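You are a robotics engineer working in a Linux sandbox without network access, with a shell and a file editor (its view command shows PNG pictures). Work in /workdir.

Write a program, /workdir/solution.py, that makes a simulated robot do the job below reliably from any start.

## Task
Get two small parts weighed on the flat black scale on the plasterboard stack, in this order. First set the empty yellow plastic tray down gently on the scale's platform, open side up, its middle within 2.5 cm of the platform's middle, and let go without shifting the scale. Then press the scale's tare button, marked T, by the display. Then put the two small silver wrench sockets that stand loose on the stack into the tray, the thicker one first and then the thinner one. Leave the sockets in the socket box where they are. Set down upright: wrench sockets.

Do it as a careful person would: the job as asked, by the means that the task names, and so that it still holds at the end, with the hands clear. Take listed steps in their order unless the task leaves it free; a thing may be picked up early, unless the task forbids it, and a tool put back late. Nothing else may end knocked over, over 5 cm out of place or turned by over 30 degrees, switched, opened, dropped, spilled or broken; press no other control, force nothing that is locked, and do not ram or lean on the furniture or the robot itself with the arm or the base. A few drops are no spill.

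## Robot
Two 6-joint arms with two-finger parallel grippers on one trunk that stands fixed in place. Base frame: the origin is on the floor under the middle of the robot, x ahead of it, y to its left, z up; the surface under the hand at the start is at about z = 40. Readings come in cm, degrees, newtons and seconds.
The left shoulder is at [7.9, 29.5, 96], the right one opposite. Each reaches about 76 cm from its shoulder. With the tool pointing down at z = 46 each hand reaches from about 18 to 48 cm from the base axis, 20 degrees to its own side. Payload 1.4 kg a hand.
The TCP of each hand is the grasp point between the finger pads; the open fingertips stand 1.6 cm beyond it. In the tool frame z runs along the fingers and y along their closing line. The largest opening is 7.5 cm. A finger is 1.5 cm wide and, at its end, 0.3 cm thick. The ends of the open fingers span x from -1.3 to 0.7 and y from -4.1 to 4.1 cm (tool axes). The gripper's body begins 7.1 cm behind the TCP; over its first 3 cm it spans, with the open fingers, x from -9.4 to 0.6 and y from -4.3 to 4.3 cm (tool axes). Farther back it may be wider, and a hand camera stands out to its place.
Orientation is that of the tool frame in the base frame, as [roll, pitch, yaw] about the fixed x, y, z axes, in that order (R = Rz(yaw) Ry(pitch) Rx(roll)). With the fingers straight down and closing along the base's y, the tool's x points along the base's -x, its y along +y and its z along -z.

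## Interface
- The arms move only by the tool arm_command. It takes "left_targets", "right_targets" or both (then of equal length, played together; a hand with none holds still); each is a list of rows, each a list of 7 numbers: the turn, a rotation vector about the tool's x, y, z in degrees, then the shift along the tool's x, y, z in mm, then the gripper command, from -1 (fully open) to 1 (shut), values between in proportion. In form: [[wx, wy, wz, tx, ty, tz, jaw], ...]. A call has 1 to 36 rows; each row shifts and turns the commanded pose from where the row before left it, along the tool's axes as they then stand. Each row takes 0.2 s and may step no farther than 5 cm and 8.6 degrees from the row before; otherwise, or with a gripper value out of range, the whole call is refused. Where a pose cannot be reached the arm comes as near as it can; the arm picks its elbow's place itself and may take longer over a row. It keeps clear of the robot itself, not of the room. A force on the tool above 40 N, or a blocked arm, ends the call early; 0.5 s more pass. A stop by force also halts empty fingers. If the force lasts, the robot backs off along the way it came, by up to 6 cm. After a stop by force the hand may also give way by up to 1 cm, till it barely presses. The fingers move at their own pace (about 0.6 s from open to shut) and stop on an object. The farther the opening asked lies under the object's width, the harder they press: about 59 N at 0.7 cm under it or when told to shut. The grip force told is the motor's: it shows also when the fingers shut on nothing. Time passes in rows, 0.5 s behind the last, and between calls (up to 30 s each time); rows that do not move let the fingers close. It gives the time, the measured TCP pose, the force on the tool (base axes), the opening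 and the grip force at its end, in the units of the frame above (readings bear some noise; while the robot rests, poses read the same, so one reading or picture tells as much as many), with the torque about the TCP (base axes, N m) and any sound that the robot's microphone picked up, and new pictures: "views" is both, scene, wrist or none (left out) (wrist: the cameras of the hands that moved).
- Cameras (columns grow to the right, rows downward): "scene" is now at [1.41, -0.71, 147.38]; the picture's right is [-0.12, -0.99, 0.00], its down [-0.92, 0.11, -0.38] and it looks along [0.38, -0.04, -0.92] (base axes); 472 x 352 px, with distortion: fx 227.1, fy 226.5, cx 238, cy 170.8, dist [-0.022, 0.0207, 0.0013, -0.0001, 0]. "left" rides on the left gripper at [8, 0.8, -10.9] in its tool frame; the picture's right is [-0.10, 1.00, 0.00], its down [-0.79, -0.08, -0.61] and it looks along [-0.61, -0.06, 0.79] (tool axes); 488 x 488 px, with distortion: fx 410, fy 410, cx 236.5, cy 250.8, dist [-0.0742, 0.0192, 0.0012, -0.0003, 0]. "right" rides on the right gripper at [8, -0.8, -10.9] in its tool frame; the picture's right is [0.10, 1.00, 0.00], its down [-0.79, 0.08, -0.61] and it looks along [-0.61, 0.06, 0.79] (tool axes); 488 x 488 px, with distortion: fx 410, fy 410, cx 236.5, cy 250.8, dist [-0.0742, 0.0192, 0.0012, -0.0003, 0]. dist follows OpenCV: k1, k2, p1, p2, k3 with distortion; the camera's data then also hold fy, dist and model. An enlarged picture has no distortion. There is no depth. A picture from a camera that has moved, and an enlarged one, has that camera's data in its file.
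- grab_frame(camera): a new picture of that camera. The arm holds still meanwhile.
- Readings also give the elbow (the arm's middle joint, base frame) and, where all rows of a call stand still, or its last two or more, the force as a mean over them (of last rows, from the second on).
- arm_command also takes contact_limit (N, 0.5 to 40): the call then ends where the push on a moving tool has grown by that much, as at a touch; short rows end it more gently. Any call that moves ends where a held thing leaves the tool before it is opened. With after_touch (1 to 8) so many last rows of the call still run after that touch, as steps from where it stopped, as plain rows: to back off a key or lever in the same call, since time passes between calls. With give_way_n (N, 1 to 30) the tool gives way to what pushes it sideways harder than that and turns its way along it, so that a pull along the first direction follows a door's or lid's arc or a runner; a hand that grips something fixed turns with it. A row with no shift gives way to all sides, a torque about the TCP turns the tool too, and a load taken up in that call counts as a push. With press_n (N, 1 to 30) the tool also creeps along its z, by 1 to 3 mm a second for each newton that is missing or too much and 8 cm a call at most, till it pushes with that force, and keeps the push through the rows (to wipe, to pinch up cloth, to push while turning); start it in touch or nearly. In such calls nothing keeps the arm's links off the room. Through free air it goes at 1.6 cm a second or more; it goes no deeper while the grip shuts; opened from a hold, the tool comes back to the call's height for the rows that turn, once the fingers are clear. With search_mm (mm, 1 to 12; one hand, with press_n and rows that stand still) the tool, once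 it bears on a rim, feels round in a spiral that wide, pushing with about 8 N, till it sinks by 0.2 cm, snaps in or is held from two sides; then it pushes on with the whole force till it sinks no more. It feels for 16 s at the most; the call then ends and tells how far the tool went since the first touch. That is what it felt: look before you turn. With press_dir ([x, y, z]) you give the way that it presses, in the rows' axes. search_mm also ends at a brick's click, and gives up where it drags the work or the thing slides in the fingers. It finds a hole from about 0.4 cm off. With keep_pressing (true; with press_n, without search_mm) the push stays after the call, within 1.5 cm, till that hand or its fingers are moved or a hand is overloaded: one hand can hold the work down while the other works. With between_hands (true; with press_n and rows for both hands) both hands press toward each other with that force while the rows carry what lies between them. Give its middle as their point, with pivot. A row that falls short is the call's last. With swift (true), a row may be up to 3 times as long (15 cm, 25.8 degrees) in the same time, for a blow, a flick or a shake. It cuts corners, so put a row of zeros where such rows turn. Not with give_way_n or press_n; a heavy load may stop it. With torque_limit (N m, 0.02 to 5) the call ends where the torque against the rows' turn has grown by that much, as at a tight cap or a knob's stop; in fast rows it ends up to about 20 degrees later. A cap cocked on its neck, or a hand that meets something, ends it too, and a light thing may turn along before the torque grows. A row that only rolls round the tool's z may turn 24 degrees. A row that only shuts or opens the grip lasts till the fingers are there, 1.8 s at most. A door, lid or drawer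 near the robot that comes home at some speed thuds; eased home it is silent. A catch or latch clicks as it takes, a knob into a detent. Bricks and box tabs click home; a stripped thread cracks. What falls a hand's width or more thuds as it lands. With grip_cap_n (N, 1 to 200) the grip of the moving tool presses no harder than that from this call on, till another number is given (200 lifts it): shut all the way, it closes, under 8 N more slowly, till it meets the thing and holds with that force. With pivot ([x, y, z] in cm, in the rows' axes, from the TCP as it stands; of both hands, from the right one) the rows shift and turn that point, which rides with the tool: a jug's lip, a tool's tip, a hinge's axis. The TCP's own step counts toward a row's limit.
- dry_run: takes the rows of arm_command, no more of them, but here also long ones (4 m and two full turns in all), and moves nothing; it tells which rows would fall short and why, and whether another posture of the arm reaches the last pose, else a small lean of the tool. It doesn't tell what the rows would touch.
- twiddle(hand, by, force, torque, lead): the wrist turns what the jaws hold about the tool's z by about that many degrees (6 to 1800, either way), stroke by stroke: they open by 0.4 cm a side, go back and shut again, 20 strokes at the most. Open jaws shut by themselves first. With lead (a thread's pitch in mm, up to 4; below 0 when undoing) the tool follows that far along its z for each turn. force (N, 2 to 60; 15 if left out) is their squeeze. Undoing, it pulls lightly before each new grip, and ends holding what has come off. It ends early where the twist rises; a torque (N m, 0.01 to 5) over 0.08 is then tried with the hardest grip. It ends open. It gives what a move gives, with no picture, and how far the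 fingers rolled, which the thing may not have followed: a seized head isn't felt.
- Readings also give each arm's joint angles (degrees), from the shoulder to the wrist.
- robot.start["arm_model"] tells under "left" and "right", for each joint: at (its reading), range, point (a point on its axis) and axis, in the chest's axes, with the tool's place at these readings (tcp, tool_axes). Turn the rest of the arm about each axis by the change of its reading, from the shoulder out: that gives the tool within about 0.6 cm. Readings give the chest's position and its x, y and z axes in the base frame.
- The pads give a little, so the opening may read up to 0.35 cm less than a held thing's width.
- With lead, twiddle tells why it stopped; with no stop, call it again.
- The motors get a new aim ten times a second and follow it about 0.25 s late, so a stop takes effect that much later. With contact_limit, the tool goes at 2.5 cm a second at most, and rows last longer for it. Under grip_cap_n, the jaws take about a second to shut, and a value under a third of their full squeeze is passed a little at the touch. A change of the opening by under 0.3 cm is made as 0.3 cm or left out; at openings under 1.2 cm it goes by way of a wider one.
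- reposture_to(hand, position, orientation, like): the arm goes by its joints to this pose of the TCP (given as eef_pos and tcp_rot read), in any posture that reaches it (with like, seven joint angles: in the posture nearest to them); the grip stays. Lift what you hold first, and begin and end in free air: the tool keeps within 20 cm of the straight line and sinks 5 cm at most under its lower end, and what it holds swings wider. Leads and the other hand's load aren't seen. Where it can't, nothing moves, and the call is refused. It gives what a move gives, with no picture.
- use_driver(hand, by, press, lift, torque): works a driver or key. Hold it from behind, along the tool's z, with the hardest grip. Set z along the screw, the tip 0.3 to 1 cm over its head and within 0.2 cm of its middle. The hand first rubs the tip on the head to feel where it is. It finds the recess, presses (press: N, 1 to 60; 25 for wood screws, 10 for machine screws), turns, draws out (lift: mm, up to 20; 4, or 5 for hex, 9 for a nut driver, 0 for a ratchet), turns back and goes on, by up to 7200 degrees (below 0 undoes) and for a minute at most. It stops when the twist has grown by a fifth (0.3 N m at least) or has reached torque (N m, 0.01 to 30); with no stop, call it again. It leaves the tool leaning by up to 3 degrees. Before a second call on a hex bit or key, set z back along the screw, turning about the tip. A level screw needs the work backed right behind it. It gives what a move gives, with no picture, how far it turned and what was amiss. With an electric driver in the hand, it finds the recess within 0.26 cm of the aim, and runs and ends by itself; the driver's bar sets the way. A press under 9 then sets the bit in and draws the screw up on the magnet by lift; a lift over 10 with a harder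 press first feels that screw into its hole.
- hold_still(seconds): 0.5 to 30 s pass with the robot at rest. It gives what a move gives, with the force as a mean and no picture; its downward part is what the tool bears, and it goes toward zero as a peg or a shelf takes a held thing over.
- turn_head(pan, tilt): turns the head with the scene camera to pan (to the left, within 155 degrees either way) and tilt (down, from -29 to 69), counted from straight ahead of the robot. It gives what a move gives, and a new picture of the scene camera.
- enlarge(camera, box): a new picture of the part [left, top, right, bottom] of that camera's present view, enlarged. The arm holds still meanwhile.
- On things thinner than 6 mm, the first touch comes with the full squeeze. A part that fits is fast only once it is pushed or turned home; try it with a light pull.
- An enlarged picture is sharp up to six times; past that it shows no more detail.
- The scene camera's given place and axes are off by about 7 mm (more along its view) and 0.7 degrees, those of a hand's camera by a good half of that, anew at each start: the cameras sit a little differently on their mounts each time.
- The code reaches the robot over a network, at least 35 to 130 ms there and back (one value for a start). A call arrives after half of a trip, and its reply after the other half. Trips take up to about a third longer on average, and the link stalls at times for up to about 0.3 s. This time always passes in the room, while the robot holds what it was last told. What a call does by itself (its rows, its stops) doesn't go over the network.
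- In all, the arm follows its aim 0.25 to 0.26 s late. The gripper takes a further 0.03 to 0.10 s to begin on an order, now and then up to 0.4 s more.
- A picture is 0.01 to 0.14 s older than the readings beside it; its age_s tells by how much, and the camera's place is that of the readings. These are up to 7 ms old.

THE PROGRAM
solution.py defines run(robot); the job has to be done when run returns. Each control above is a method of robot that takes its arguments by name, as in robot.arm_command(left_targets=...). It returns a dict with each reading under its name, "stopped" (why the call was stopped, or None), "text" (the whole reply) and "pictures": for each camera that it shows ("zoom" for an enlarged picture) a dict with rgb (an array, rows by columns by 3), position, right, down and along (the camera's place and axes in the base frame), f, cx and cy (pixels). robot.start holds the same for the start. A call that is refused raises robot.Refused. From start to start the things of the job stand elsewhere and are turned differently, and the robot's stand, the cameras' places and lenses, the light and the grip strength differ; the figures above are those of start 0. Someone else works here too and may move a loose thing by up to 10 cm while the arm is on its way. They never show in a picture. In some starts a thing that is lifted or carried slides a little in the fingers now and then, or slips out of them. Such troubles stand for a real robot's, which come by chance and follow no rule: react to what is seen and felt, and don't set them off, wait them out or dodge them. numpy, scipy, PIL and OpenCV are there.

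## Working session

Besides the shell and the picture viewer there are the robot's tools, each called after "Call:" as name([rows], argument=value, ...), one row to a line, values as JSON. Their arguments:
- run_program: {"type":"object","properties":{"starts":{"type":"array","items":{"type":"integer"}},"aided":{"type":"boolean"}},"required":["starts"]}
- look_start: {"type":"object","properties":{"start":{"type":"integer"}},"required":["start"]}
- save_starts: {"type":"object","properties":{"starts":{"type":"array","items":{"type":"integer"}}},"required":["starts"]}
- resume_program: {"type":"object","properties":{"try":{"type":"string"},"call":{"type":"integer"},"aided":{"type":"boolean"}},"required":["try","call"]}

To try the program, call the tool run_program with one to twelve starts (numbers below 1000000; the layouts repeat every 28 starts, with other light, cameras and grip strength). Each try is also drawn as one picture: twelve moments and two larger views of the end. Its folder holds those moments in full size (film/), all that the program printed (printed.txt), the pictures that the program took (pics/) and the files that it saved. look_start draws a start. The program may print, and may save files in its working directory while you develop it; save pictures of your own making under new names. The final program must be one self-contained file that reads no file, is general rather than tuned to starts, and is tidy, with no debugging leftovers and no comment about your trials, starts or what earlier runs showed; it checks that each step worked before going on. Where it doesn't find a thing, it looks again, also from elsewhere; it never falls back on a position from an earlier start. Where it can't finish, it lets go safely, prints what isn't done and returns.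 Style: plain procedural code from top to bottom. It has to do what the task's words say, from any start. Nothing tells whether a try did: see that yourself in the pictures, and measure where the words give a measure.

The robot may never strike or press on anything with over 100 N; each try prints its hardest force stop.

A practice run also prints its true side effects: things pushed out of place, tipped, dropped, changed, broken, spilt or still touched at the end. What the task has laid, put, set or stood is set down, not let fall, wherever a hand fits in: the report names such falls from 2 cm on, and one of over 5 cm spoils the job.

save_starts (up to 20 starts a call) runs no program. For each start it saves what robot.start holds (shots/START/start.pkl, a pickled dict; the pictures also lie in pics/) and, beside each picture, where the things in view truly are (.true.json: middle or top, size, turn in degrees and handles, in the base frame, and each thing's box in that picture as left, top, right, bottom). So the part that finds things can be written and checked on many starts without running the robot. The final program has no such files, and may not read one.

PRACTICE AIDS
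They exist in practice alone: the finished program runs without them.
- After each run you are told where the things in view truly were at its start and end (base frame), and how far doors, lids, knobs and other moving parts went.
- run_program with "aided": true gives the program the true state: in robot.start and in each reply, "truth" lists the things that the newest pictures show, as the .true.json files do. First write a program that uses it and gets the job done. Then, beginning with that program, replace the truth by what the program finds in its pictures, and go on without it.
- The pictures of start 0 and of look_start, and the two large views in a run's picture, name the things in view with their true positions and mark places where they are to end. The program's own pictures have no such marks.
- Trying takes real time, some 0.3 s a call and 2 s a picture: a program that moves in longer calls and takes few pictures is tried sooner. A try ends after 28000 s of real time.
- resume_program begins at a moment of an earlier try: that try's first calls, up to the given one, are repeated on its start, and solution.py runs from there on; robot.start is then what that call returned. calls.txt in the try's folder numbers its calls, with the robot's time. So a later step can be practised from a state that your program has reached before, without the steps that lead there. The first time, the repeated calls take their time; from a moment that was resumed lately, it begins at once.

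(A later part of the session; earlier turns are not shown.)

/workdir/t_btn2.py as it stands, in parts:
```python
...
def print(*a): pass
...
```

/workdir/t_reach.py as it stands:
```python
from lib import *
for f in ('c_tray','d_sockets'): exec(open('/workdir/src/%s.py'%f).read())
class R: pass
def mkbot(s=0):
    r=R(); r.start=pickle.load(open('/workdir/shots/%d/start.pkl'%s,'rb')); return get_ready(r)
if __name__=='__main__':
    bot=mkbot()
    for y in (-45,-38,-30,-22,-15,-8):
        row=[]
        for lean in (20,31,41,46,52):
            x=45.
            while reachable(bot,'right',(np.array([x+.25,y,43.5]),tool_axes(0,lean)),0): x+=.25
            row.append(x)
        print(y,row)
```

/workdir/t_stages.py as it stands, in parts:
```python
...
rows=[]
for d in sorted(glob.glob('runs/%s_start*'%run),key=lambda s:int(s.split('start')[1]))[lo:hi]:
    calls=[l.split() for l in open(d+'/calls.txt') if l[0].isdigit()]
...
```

View /workdir/v/a.png

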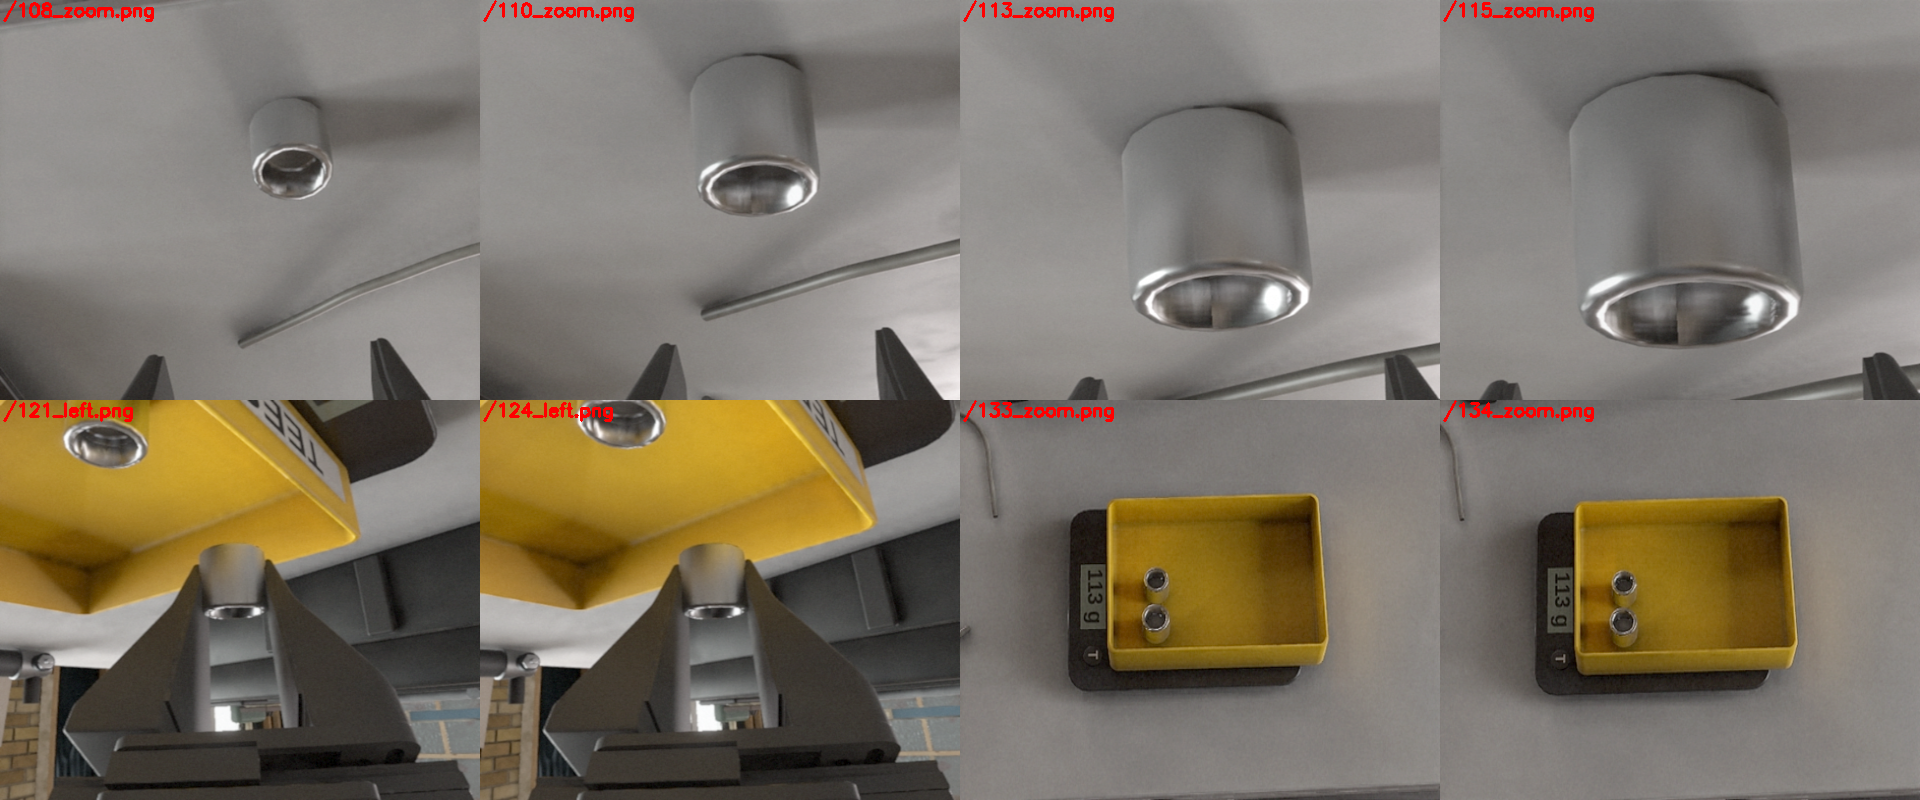

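```bash
cd /workdir && cp solution.py final_037.py && cat > solution.py <<'E'
import cv2, numpy as np
def run(robot):
    ims=[]
    for k in range(12):
        r=robot.enlarge(camera="scene", box=[199,230,277,288])
        ims.append(cv2.resize(r["pictures"]["zoom"]["rgb"][:,:,::-1].copy(),(480,360)))
        cv2.putText(ims[-1],str(r.get("time")),(3,16),0,0.6,(0,0,255),2)
        print(r.get("time"), [(t["name"],t.get("centre"),t.get("yaw"),t.get("foot_top_z")) for t in r.get("truth",[]) if "socket" in t["name"]])
        robot.hold_still(seconds=0.5 if k<6 else 3)
    cv2.imwrite("watch.png",np.vstack([np.hstack(ims[i:i+4]) for i in (0,4,8)]))
E
cat runs/037_start313/pics/134_zoom.json; cat runs/037_start313/pics/009_scene.json
```

```text
{"position": [1.68, -0.01, 147.55], "right": [-0.0012, -1.0, 0.0], "down": [-0.9135, 0.0011, -0.4068], "along": [0.4068, -0.0005, -0.9135], "f": 1194.2, "cx": 208.9, "cy": 186.5, "age_s": 0.055}{"position": [1.68, -0.01, 147.55], "right": [-0.0013, -1.0, 0.0], "down": [-0.9135, 0.0012, -0.4069], "along": [0.4069, -0.0005, -0.9135], "f": 200.3, "cx": 238.0, "cy": 170.8, "fy": 199.8, "dist": [-0.022, 0.0207, 0.0013, -0.0001, 0], "model": "radial", "age_s": 0.046}
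```

```bash
cd /workdir && sed -i 's/\[199,230,277,288\]/[203,139,282,198]/' solution.py && grep box solution.py
```

```text
        r=robot.enlarge(camera="scene", box=[203,139,282,198])
```

Call:
resume_program(try="runs/037_start313", call=111, aided=true)

```text
start 313: the program ran to its end; ended at 196 s after 24 calls; force stops 0; side effects: none; picture: runs/038_start313/film.png
truly, at the start (base frame, cm): tees tray middle [55.3, -32.9, 42.2], turned -178.0 degrees; mixing scale pan top [49.0, -1.8, 41.8], turned -178.0 degrees; mixing scale tare button middle [43.3, 8.4, 41.9], slid to -0.0 (shut 0.0, open 0.2); wrench socket middle [47.0, 14.0, 41.3], turned -180.0 degrees; tees tray top [55.3, -32.9, 40.3], turned -178.0 degrees; wrench socket middle [35.5, 23.3, 41.3], turned -15.0 degrees; mixing scale middle [49.0, 0.0, 40.9], turned -178.0 degrees; battery pack middle [53.4, -62.9, 43.8], turned -176.0 degrees; grey wire offcut middle [52.9, 32.7, 40.7]; twin and earth drum middle [44.2, 44.0, 45.5], turned -150.0 degrees
truly, at the end (base frame, cm): tees tray middle [49.1, -3.0, 44.0], turned -178.0 degrees; mixing scale pan top [49.0, -1.8, 41.8], turned -178.0 degrees; mixing scale tare button middle [43.3, 8.4, 41.9], slid to -0.0 (shut 0.0, open 0.2); wrench socket middle [45.5, 2.5, 43.5], turned 164.0 degrees; tees tray top [49.1, -3.0, 42.1], turned -178.0 degrees; wrench socket middle [49.0, 2.5, 43.5], turned -42.0 degrees; twin and earth drum middle [44.2, 44.0, 45.5], turned -150.0 degrees; battery pack middle [53.4, -62.9, 43.8], turned -176.0 degrees; grey wire offcut middle [52.9, 32.7, 40.7]
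truly, parts that move: mixing scale tare button slides from 0 (shut) to 2 (open) mm: -0 at the start, -0 to 2 on the way, -0 at the end; bare grinder spindle turns from 0 (shut) to 360 (open) degrees: -0 at the start, -0 to -0 on the way, -0 at the end; black tool case lid turns from 0 (shut) to 105 (open) degrees: -0 at the start, -0 to -0 on the way, -0 at the end; black tool case handle turns from 0 (shut) to 90 (open) degrees: -0 at the start, -0 to -0 on the way, -0 at the end
None [('wrench socket', [45.5, 2.5, 43.5], 164.0, [42.2, 44.8]), ('wrench socket', [49.0, 2.5, 43.5], -42.0, [42.2, 44.8])]
None [('wrench socket', [45.5, 2.5, 43.5], 164.0, [42.2, 44.8]), ('wrench socket', [49.0, 2.5, 43.5], -42.0, [42.2, 44.8])]
None [('wrench socket', [45.5, 2.5, 43.5], 164.0, [42.2, 44.8]), ('wrench socket', [49.0, 2.5, 43.5], -42.0, [42.2, 44.8])]
None [('wrench socket', [45.5, 2.5, 43.5], 164.0, [42.2, 44.8]), ('wrench socket', [49.0, 2.5, 43.5], -42.0, [42.2, 44.8])]
None [('wrench socket', [45.5, 2.5, 43.5], 164.0, [42.2, 44.8]), ('wrench socket', [49.0, 2.5, 43.5], -42.0, [42.2, 44.8])]
None [('wrench socket', [45.5, 2.5, 43.5], 164.0, [42.2, 44.8]), ('wrench socket', [49.0, 2.5, 43.5], -42.0, [42.2, 44.8])]
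None [('wrench socket', [45.5, 2.5, 43.5], 164.0, [42.2, 44.8]), ('wrench socket', [49.0, 2.5, 43.5], -42.0, [42.2, 44.8])]
None [('wrench socket', [45.5, 2.5, 43.5], 164.0, [42.2, 44.8]), ('wrench socket', [49.0, 2.5, 43.5], -42.0, [42.2, 44.8])]
None [('wrench socket', [45.5, 2.5, 43.5], 164.0, [42.2, 44.8]), ('wrench socket', [49.0, 2.5, 43.5], -42.0, [42.2, 44.8])]
None [('wrench socket', [45.5, 2.5, 43.5], 164.0, [42.2, 44.8]), ('wrench socket', [49.0, 2.5, 43.5], -42.0, [42.2, 44.8])]
None [('wrench socket', [45.5, 2.5, 43.5], 164.0, [42.2, 44.8]), ('wrench socket', [49.0, 2.5, 43.5], -42.0, [42.2, 44.8])]
None [('wrench socket', [45.5, 2.5, 43.5], 164.0, [42.2, 44.8]), ('wrench socket', [49.0, 2.5, 43.5], -42.0, [42.2, 44.8])]
```

```bash
cd /workdir && cp final_037.py solution.py && ls runs/038_start313
```

```text
calls.txt
film
film.png
pics
printed.txt
solution.py
watch.png
```

View /workdir/runs/038_start313/watch.png

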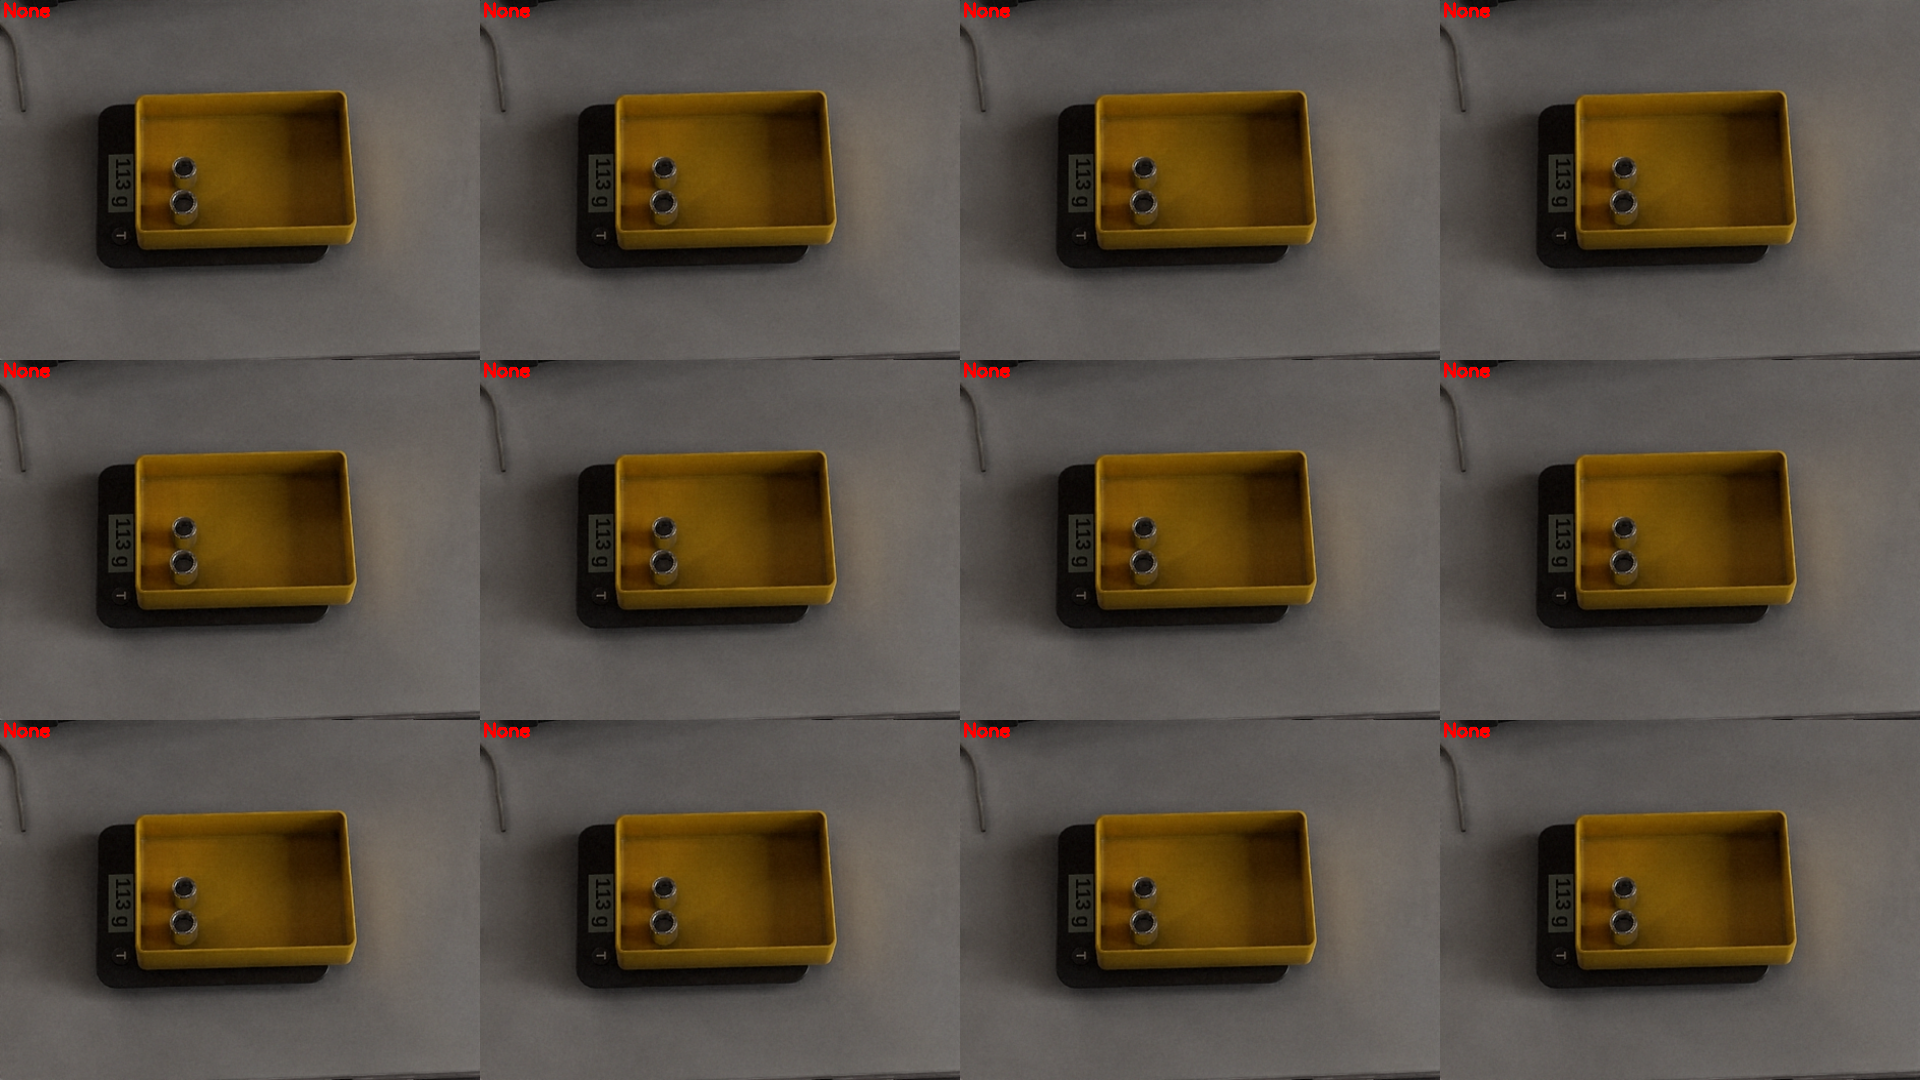

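```bash
cd /workdir && cat > t_last.py <<'E'
import sys,glob,json,cv2,numpy as np,os
ims=[]
for d in sorted(sum([glob.glob('runs/%s_start*'%r) for r in sys.argv[1:]],[]),key=lambda s:(int(s.split('start')[1])%28,s)):
    ps=sorted(glob.glob(d+'/pics/*zoom.png'))
    if len(ps)<2: continue
    im=cv2.imread(ps[-1]); h,w=im.shape[:2]
    im=im[int(.25*h):int(.8*h),int(.15*w):int(.6*w)]
    im=cv2.resize(im,(160,146),interpolation=cv2.INTER_AREA)
    im=np.clip((im/np.percentile(im,99))**.7*255,0,255).astype(np.uint8)
    s=int(d.split('start')[1])
    cv2.putText(im,'%s s%d L%d'%(d[5:8],s,s%28),(3,12),0,0.45,(0,0,255),1)
    ims.append(im)
print(len(ims))
while len(ims)%11: ims.append(ims[0]*0)
cv2.imwrite('v/a.png',np.vstack([np.hstack(ims[i:i+11]) for i in range(0,len(ims),11)]))
E
ls runs | cut -c1-3 | uniq -c | tr '\n' ' '; python t_last.py 021 022 023 024 025 026 027 028 031 036 037
```

```text
      1 003       3 004       2 005       1 006       1 007       2 008       1 009       1 010       2 011       6 012       3 013       2 014       8 015      10 016       1 017      12 018       8 019       8 020       1 021       1 022       6 023       1 024       1 025       4 026       1 027      10 028       8 029       2 030       8 031       6 032       6 033       4 034       6 035      12 036      12 037       1 038 53
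```

View /workdir/v/a.png

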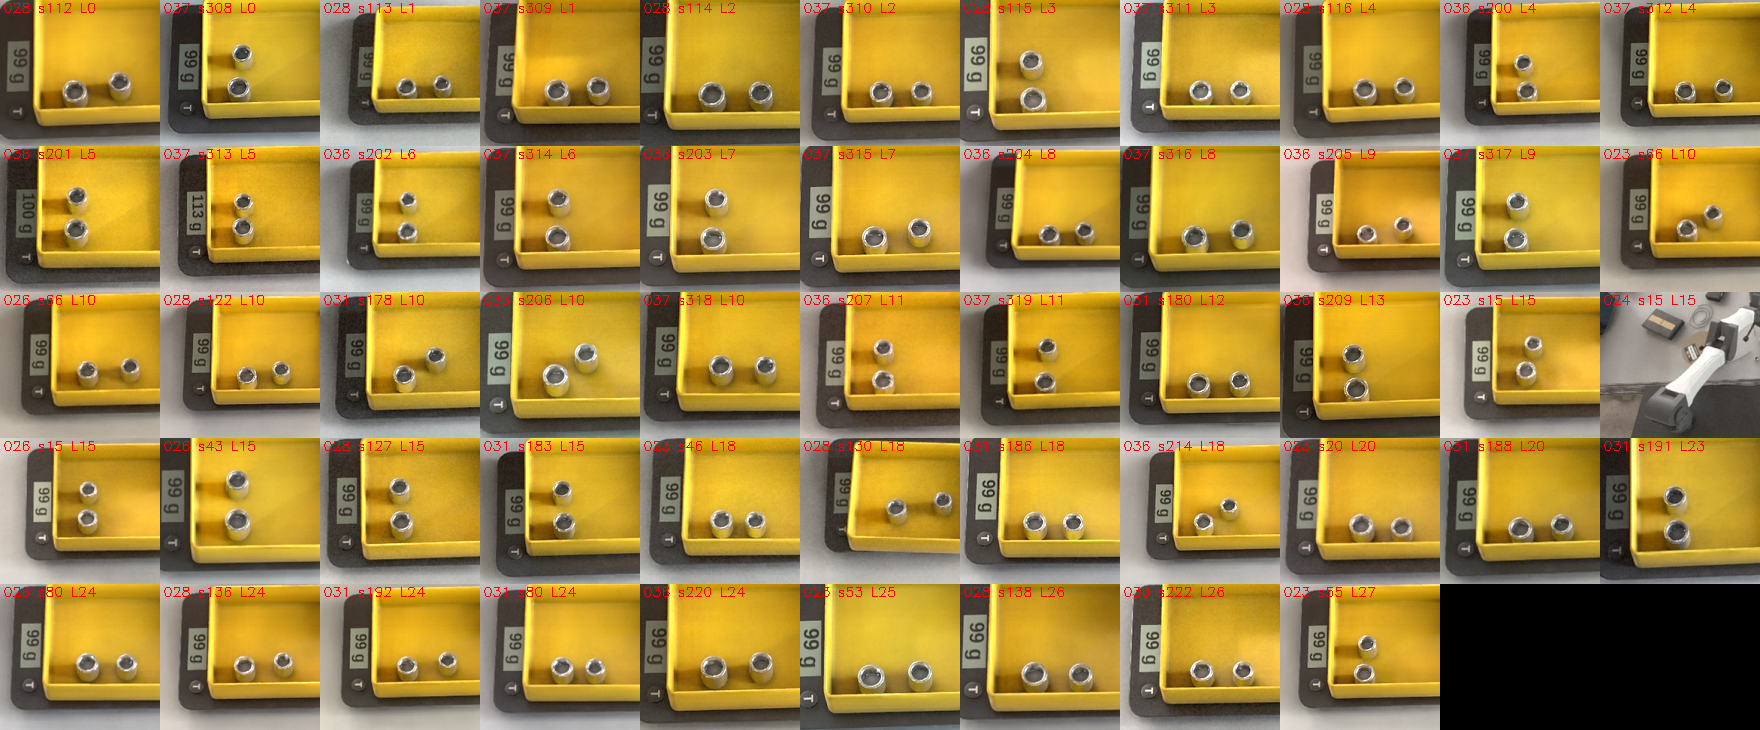

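```bash
cd /workdir && grep -n "socket plan" runs/036_start201/out.txt; tail -48 runs/036_start201/out.txt | cut -c1-150; cat > solution.py <<'E'
import cv2, numpy as np
def run(robot):
    print({k:v for k,v in robot.start.items() if k.startswith('left') and 'joint' not in k})
    print([(t["name"],t.get("centre"),t.get("yaw"),t.get("foot_top_z")) for t in robot.grab_frame(camera="scene").get("truth",[]) if "socket" in t["name"] or 'tray' in t['name']])
    robot.enlarge(camera="scene", box=[203,139,282,198])
    robot.grab_frame(camera="left")
    robot.grab_frame(camera="right")
E
```

```text
125:[64] socket plan 3.2 0.4 left 30 0 [-3.   5.5  0.4] -15
172:[87] socket plan 2.5 0.15 left 41 0 [1.  5.5 0.4] -30
[87] loose [34.8 23.6 40. ] 1.65 2.03
[87] socket plan 2.5 0.15 left 41 0 [1.  5.5 0.4] -30
   .88 122.1 l 14  [35.87, 23.12, 57.08] F [0.4, -1.0, -0.5] w 3.56 0.1  
        miss [0.75 0.34 0.37] [-0.4 -1.   0.1]
   .89 124.0 l 6  [31.58, 22.9, 54.44] F [1.3, 1.6, 0.8] w 3.56 0.0  
        miss [ 0.03  0.12 -0.03] [-0.3 -0.4  0.2]
[90] socket support 0.89 0.86 [ 0.1  2.6 -0. ]
[90] socket [-0.69  0.29 -0.04] ('err', [0.36, 0.5, -0.47], [-0.9, 0.4, -8.4]) off [-3.12 -0.17 12.56]
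   .91 129.0 l 21  [35.0, 23.19, 48.06] F [0.3, 0.4, 4.3] w 3.56 0.0  
        miss [ 0.19  0.12 -0.  ] [-0.5 -0.   0. ]
[92] socket support 0.89 0.9 [ 0.3  3.8 -0. ]
[92] socket [-0.24  0.12  0.  ] ('err', [0.17, 0.41, -0.31], [-0.9, 0.4, -8.4]) off [ 0.43 -0.    6.  ]
   .93 130.5 l 4  [34.72, 23.19, 45.09] F [0.1, -0.5, 1.9] w 3.56 0.0  
        miss [ 0.15 -0.    0.02] [-0.1 -0.7 -0. ]
[94] socket support 0.6 0.86 [ 0.1  2.8 -0. ]
[94] socket [-0.06  0.    0.03] ('err', [0.15, 0.4, -0.24], [-0.9, 0.4, -8.4]) off [ 0.21 -0.    2.99]
   .95 132.9 l 8  [34.4, 23.22, 41.96] F [-0.2, -0.6, 3.2] w 3.56 0.1  
        miss [-0.11  0.03 -0.14] [ 0.1 -0.1 -0.1]
[96] socket support 0.54 0.8 [ 0.2  1.9 -0. ]
[96] at socket [-0.01  0.03 -0.02] [-0.11  0.03 -0.14]
   .97 134.6 l 2 {'grip_cap_n': 200} [34.37, 23.23, 41.89] F [-0.8, -0.3, 2.6] w 2.13 59.9  
   .98 139.2 l 20  [34.04, 23.33, 49.64] F [-0.5, 0.9, -3.9] w 2.13 60.2  
        miss [-0.33  0.1  -0.34] [-0.2  0.9  0.4]
[98] held [34.47 23.73 47.75] 2.13 ['TRUE']
   .99 145.4 l 28  [49.07, 2.39, 50.1] F [-2.9, 2.4, 4.3] w 2.13 60.5  
        miss [-0.05  0.12  0.11] [-0.1  0.2  0.2]
[100] tray support [0.78 0.79 0.8  0.56]
[100] on tray ('err', [1.22, 0.37, -0.61], [-0.4, 0.4, -8.7])
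[100] held [48.81  3.12 47.79] 2.13 ['TRUE']
   .101 149.7 l 18  [49.94, 1.58, 45.58] F [-3.4, 2.7, 4.3] w 2.13 59.7  
        miss [-0.02 -0.06  0.07] [ 0.2 -0.   0.1]
[101] held [49.7   2.31 43.27] 2.13 ['TRUE']
   .102 151.5 l 6  [49.19, 2.21, 44.5] F [0.3, 0.2, 1.5] w 2.13 60.1  
        miss [ 0.05  0.04 -0.01] [-0.2  0.  -0.1]
[102] down [48.89  2.9  42.2 ] ['TRUE'] ['TRUE']
   .103 152.5 l 2  [49.22, 2.19, 44.52] F [0.0, 0.3, 2.0] w 2.55 0.1  
   .104 153.7 l 2  [49.21, 2.2, 44.49] F [-1.8, 0.4, 4.7] w 3.25 0.0  
   .105 157.0 l 14  [49.17, 2.3, 49.85] F [2.5, -2.0, -4.3] w 3.25 0.0  
        miss [-0.04  0.1  -0.14] [-0.  -0.1  0.1]
   .106 159.4 l 9  [46.36, 3.93, 57.47] F [3.4, -0.9, -5.5] w 3.25 0.1  
        miss [0.06 0.   0.16] [ 0.  -0.3  0.3]
   .107 163.2 l 16  [30.97, 44.3, 71.14] F [-2.6, -1.9, 1.6] w 3.25 0.0  
        miss [-0.19 -0.14 -0.28] [ 0.7 -0.7  0. ]
[108] tray in scale [-0.12 -0.99  0.  ] -0.6 ['TRUE']
[109] hole [44.7  3.2 42.2] 1.82 0.73
[109] hole [46.9  8.5 42.2] 2.03 0.58
[109] hole [48.6  3.1 42.2] 1.53 0.74
[109] Done: the tray stands on the tared scale with both sockets in it.
```

Call:
resume_program(try="runs/037_start313", call=104, aided=true)

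```text
start 313: the program ran to its end; ended at 156 s after 4 calls; force stops 0; side effects: wrench socket is still touched; wrench socket is still touched; picture: runs/039_start313/film.png
truly, at the start (base frame, cm): tees tray middle [55.3, -32.9, 42.2], turned -178.0 degrees; mixing scale pan top [49.0, -1.8, 41.8], turned -178.0 degrees; mixing scale tare button middle [43.3, 8.4, 41.9], slid to -0.0 (shut 0.0, open 0.2); wrench socket middle [47.0, 14.0, 41.3], turned -180.0 degrees; tees tray top [55.3, -32.9, 40.3], turned -178.0 degrees; wrench socket middle [35.5, 23.3, 41.3], turned -15.0 degrees; mixing scale middle [49.0, 0.0, 40.9], turned -178.0 degrees; battery pack middle [53.4, -62.9, 43.8], turned -176.0 degrees; grey wire offcut middle [52.9, 32.7, 40.7]; twin and earth drum middle [44.2, 44.0, 45.5], turned -150.0 degrees
truly, at the end (base frame, cm): tees tray middle [49.1, -3.0, 44.0], turned -178.0 degrees; mixing scale pan top [49.0, -1.8, 41.8], turned -178.0 degrees; mixing scale tare button middle [43.3, 8.4, 41.9], slid to -0.0 (shut 0.0, open 0.2); wrench socket middle [45.7, 2.4, 43.5], turned 165.0 degrees; tees tray top [49.1, -3.0, 42.1], turned -178.0 degrees; wrench socket middle [49.0, 2.5, 43.6], turned -42.0 degrees; mixing scale middle [49.0, 0.0, 40.9], turned -178.0 degrees; grey wire offcut middle [52.9, 32.7, 40.7]; black tool case middle [87.4, 0.9, 44.5], turned 100.0 degrees; black tool case lid middle [87.9, 1.0, 52.6], turned to -0.0 degrees (shut 0.0, open 105.0); battery pack middle [53.4, -62.9, 43.8], turned -176.0 degrees; twin and earth drum middle [44.2, 44.0, 45.5], turned -150.0 degrees; black tool case handle middle [90.8, 1.5, 54.4], turned to -0.0 degrees (shut 0.0, open 90.0)
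truly, parts that move: mixing scale tare button slides from 0 (shut) to 2 (open) mm: -0 at the start, -0 to 2 on the way, -0 at the end; bare grinder spindle turns from 0 (shut) to 360 (open) degrees: -0 at the start, -0 to -0 on the way, -0 at the end; black tool case lid turns from 0 (shut) to 105 (open) degrees: -0 at the start, -0 to -0 on the way, -0 at the end; black tool case handle turns from 0 (shut) to 90 (open) degrees: -0 at the start, -0 to -0 on the way, -0 at the end
{'left_eef_pos': [48.68, 2.0, 44.46], 'left_tcp_rot': [173.8, 35.7, 141.0], 'left_force': [0.7, -1.2, 0.1], 'left_moment': [0.04, 0.07, 0.0], 'left_grip_width': 2.13, 'left_gripper_force': 59.8, 'left_elbow': [28.31, 14.51, 87.78]}
[('tees tray', [49.1, -3.0, 44.0], -178.0, [41.8, 46.3]), ('wrench socket', [45.7, 2.4, 43.5], 165.0, [42.2, 44.8]), ('tees tray', None, -178.0, None), ('wrench socket', [49.0, 2.5, 43.6], -42.0, [42.2, 44.9])]
```

```bash
cd /workdir && cp final_037.py solution.py && ls runs/039_start313/pics/*.png | tail -5 && python - <<'E'
import cv2,glob,numpy as np
ps=sorted(glob.glob('/workdir/runs/039_start313/pics/*.png'))[-3:]
ims=[cv2.imread(p) for p in ps]
ims=[cv2.resize(im,(int(im.shape[1]*600/im.shape[0]),600)) for im in ims]
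ims=[np.clip((im/255.)**.6*255,0,255).astype(np.uint8) for im in ims]
cv2.imwrite('/workdir/v/a.png',np.hstack(ims[:2]))
E
```

```text
runs/039_start313/pics/128_scene.png
runs/039_start313/pics/129_zoom.png
runs/039_start313/pics/130_left.png
runs/039_start313/pics/131_right.png
```

View /workdir/v/a.png

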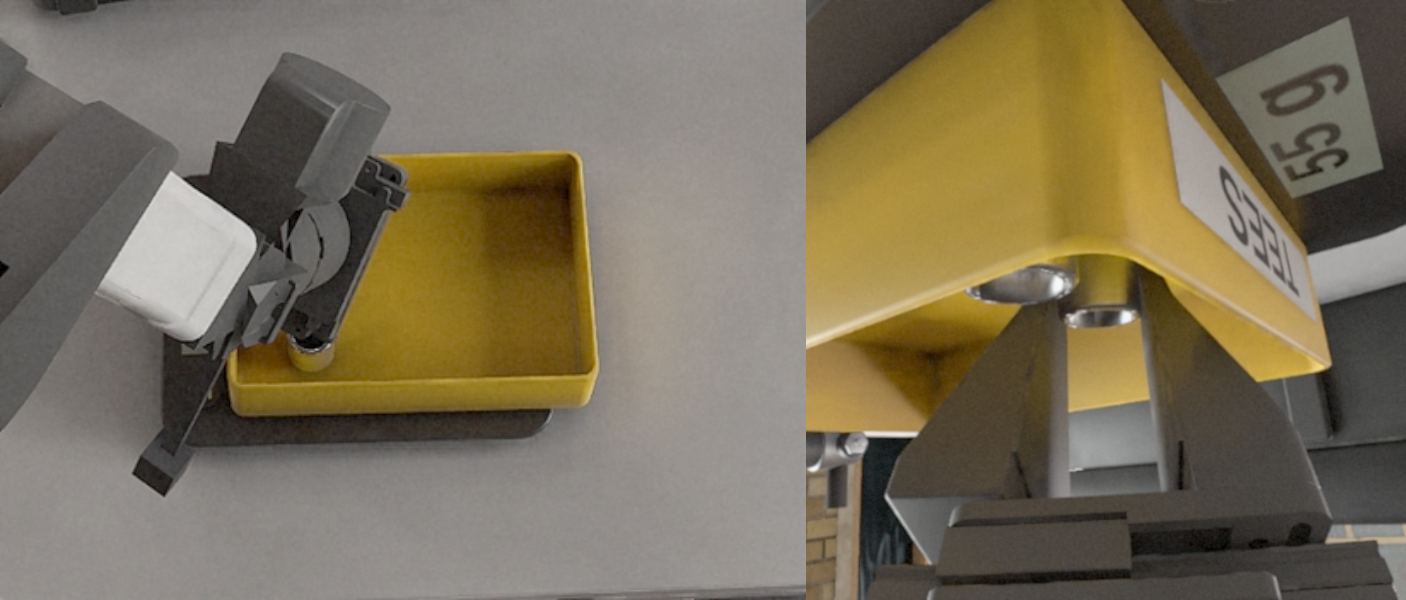

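```bash
cd /workdir && cat > solution.py <<'E'
import cv2, numpy as np
from scipy.spatial.transform import Rotation
def run(robot):
    ims=[]
    def look(tag):
        r=robot.grab_frame(camera="left")
        im=np.clip((r["pictures"]["left"]["rgb"][:,:,::-1]/255.)**.6*255,0,255).astype(np.uint8).copy()
        cv2.putText(im,tag,(3,20),0,0.7,(0,0,255),2); ims.append(im)
        print(tag,[(t.get("centre"),t.get("yaw"),t.get("foot_top_z")) for t in r.get("truth",[]) if "socket" in t["name"]])
    look('106')
    r=robot.hold_still(seconds=2); look('wait')
    R=Rotation.from_euler("xyz",r["left_tcp_rot"],degrees=True).as_matrix()
    jaw=1-2*r["left_grip_width"]/7.5
    for k in range(4):
        robot.arm_command(left_targets=[[0,0,0]+[float(v) for v in R.T@[0,0,4.0]]+[jaw]]*4); look('up%d'%k)
    cv2.imwrite("watch.png",np.vstack([np.hstack(ims[i:i+3]) for i in (0,3)]))
E
```

```text
(no output)
```

Call:
resume_program(try="runs/037_start313", call=106, aided=true)

```text
start 313: the program ran to its end; ended at 166 s after 11 calls; force stops 0; side effects: none; picture: runs/040_start313/film.png
truly, at the start (base frame, cm): tees tray middle [55.3, -32.9, 42.2], turned -178.0 degrees; mixing scale pan top [49.0, -1.8, 41.8], turned -178.0 degrees; mixing scale tare button middle [43.3, 8.4, 41.9], slid to -0.0 (shut 0.0, open 0.2); wrench socket middle [47.0, 14.0, 41.3], turned -180.0 degrees; tees tray top [55.3, -32.9, 40.3], turned -178.0 degrees; wrench socket middle [35.5, 23.3, 41.3], turned -15.0 degrees; mixing scale middle [49.0, 0.0, 40.9], turned -178.0 degrees; battery pack middle [53.4, -62.9, 43.8], turned -176.0 degrees; grey wire offcut middle [52.9, 32.7, 40.7]; twin and earth drum middle [44.2, 44.0, 45.5], turned -150.0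 degrees
truly, at the end (base frame, cm): tees tray middle [49.1, -3.0, 44.0], turned -178.0 degrees; mixing scale pan top [49.0, -1.8, 41.8], turned -178.0 degrees; wrench socket middle [44.9, 3.0, 43.5], turned 163.0 degrees; tees tray top [49.1, -3.0, 42.1], turned -178.0 degrees; wrench socket middle [49.0, 2.5, 43.5], turned -42.0 degrees; mixing scale middle [49.0, 0.0, 40.9], turned -178.0 degrees; black tool case middle [87.4, 0.9, 44.5], turned 100.0 degrees; black tool case lid middle [87.9, 1.0, 52.6], turned to -0.0 degrees (shut 0.0, open 105.0); battery pack middle [53.4, -62.9, 43.8], turned -176.0 degrees; twin and earth drum middle [44.2, 44.0, 45.5], turned -150.0 degrees; black tool case handle middle [90.8, 1.5, 54.4], turned to -0.0 degrees (shut 0.0, open 90.0)
truly, parts that move: mixing scale tare button slides from 0 (shut) to 2 (open) mm: -0 at the start, -0 to -0 on the way, -0 at the end; black tool case lid turns from 0 (shut) to 105 (open) degrees: -0 at the start, -0 to -0 on the way, -0 at the end; black tool case handle turns from 0 (shut) to 90 (open) degrees: -0 at the start, -0 to -0 on the way, -0 at the end
106 [([45.7, 2.4, 43.5], 165.0, [42.2, 44.8]), ([49.0, 2.5, 43.5], -42.0, [42.2, 44.8])]
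wait [([45.7, 2.4, 43.5], 165.0, [42.2, 44.8]), ([49.0, 2.5, 43.5], -42.0, [42.2, 44.8])]
up0 [([44.9, 3.0, 43.5], 163.0, [42.2, 44.8]), ([49.0, 2.5, 43.5], -42.0, [42.2, 44.8])]
up1 [([44.9, 3.0, 43.5], 163.0, [42.2, 44.8]), ([49.0, 2.5, 43.5], -42.0, [42.2, 44.8])]
up2 [([44.9, 3.0, 43.5], 163.0, [42.2, 44.8]), ([49.0, 2.5, 43.5], -42.0, [42.2, 44.8])]
up3 [([44.9, 3.0, 43.5], 163.0, [42.2, 44.8]), ([49.0, 2.5, 43.5], -42.0, [42.2, 44.8])]
```

```bash
cd /workdir && cp final_037.py solution.py; cat t_plan.py | head -50
```

```text
from t_reach import *
import time
bot=mkbot()
for sx,sy,a,b in ((54,3.2,(52,19),(37.8,20)),(54,3.2,(53,21.5),(40.1,28.7)),(49,-1.8,(53.4,14.2),(41.9,16.6)),(49,3.2,(54.2,21.4),(40,20)),(44,3.2,(46.4,19.2),(35.6,21.1))):
  for e in ([0,0,0],[1.2,-0.8,0]):
    bot['scale']=np.array([sx,sy,41.8])+e,yaw(2); bot['tray']=tray_goal(bot,False)
    A,B=np.r_[a,40]+e,np.r_[b,40]+e
    t=time.time(); print(sx,sy,e); plan_button(bot); h,g,spot,sw=plan_socket(bot,A,2.6,[B]); plan_socket(bot,B,2.3,[spot]); print('   t',round(time.time()-t,1))
```

View /workdir/runs/040_start313/watch.png

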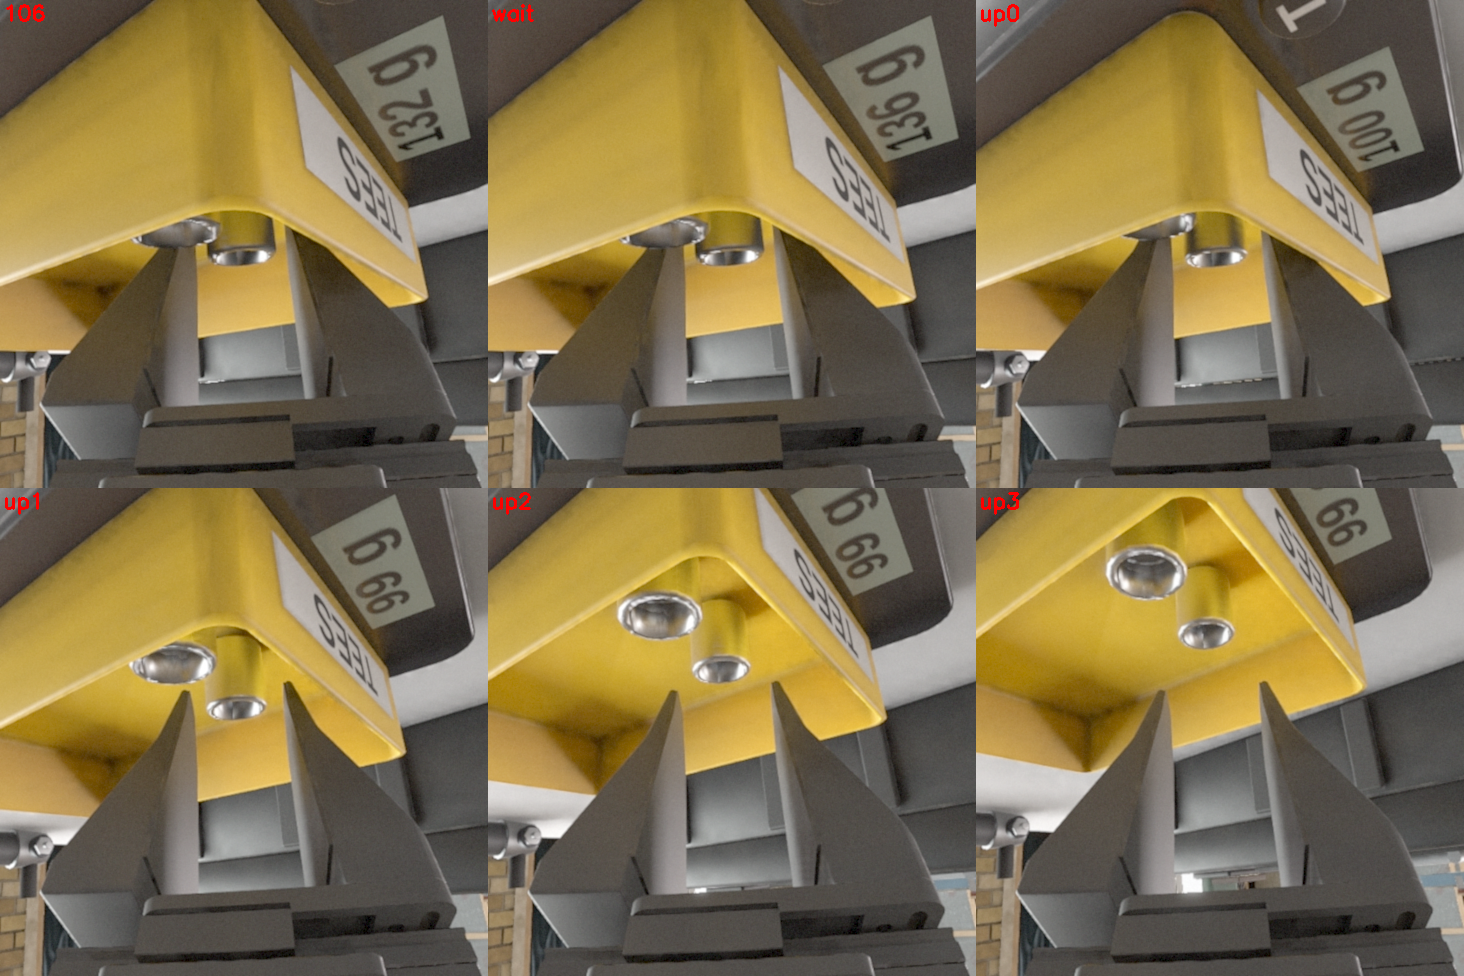

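```bash
cd /workdir && cat t_reach.py | head -40; head -5 tab.txt; ls shots | tr '\n' ' '; cat lib.py | head -30
```

```text
from lib import *
for f in ('c_tray','d_sockets'): exec(open('/workdir/src/%s.py'%f).read())
class R: pass
def mkbot(s=0):
    r=R(); r.start=pickle.load(open('/workdir/shots/%d/start.pkl'%s,'rb')); return get_ready(r)
if __name__=='__main__':
    bot=mkbot()
    for y in (-45,-38,-30,-22,-15,-8):
        row=[]
        for lean in (20,31,41,46,52):
            x=45.
            while reachable(bot,'right',(np.array([x+.25,y,43.5]),tool_axes(0,lean)),0): x+=.25
            row.append(x)
        print(y,row)
== 0 L [39.89, 19.28, 71.88] [179.8, 0.6, -180.0] R [36.93, -13.68, 63.69] [179.7, -0.4, 180.0] head [-6.7, 67.6] chest [-0.02, -0.0, 96.01]
     tees tray [51.5, -28.3, 42.2] [14.0, 20.0, 4.5] -178.0 [40.0, 44.5]
     mixing scale pan [49.0, 3.2, 41.8] [14.6, 14.0] -178.0 None
     mixing scale tare button [43.3, 13.4, 41.9] None None None
     wrench socket [44.6, 21.2, 41.3] [2.6, 2.6, 2.6] -104.0 [40.0, 42.6]
0 1 10 11 12 13 14 15 16 17 18 19 2 20 21 22 23 24 25 26 27 28 29 3 30 31 32 33 34 35 36 37 38 39 4 5 6 7 8 9 import pickle, glob, sys, os
exec(open('/workdir/src/a_base.py').read()); exec(open('/workdir/src/b_find.py').read())
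exec(open('/workdir/dbg.py').read())
from mont import mont
np.set_printoptions(suppress=True, linewidth=200, precision=2)
def views(run):
    V = pickle.load(open(run + '/views.pkl', 'rb'))
    for v in V: v['rgb'] = v['rgb'].astype(np.float32)
    return V
def things(v, name):
    return [t for t in v['truth'] or [] if t['name'] == name]
def bgr(v, g=0.7):
    return np.clip((v['rgb'][:, :, ::-1] / 255.) ** g * 255, 0, 255).astype(np.uint8).copy()
```

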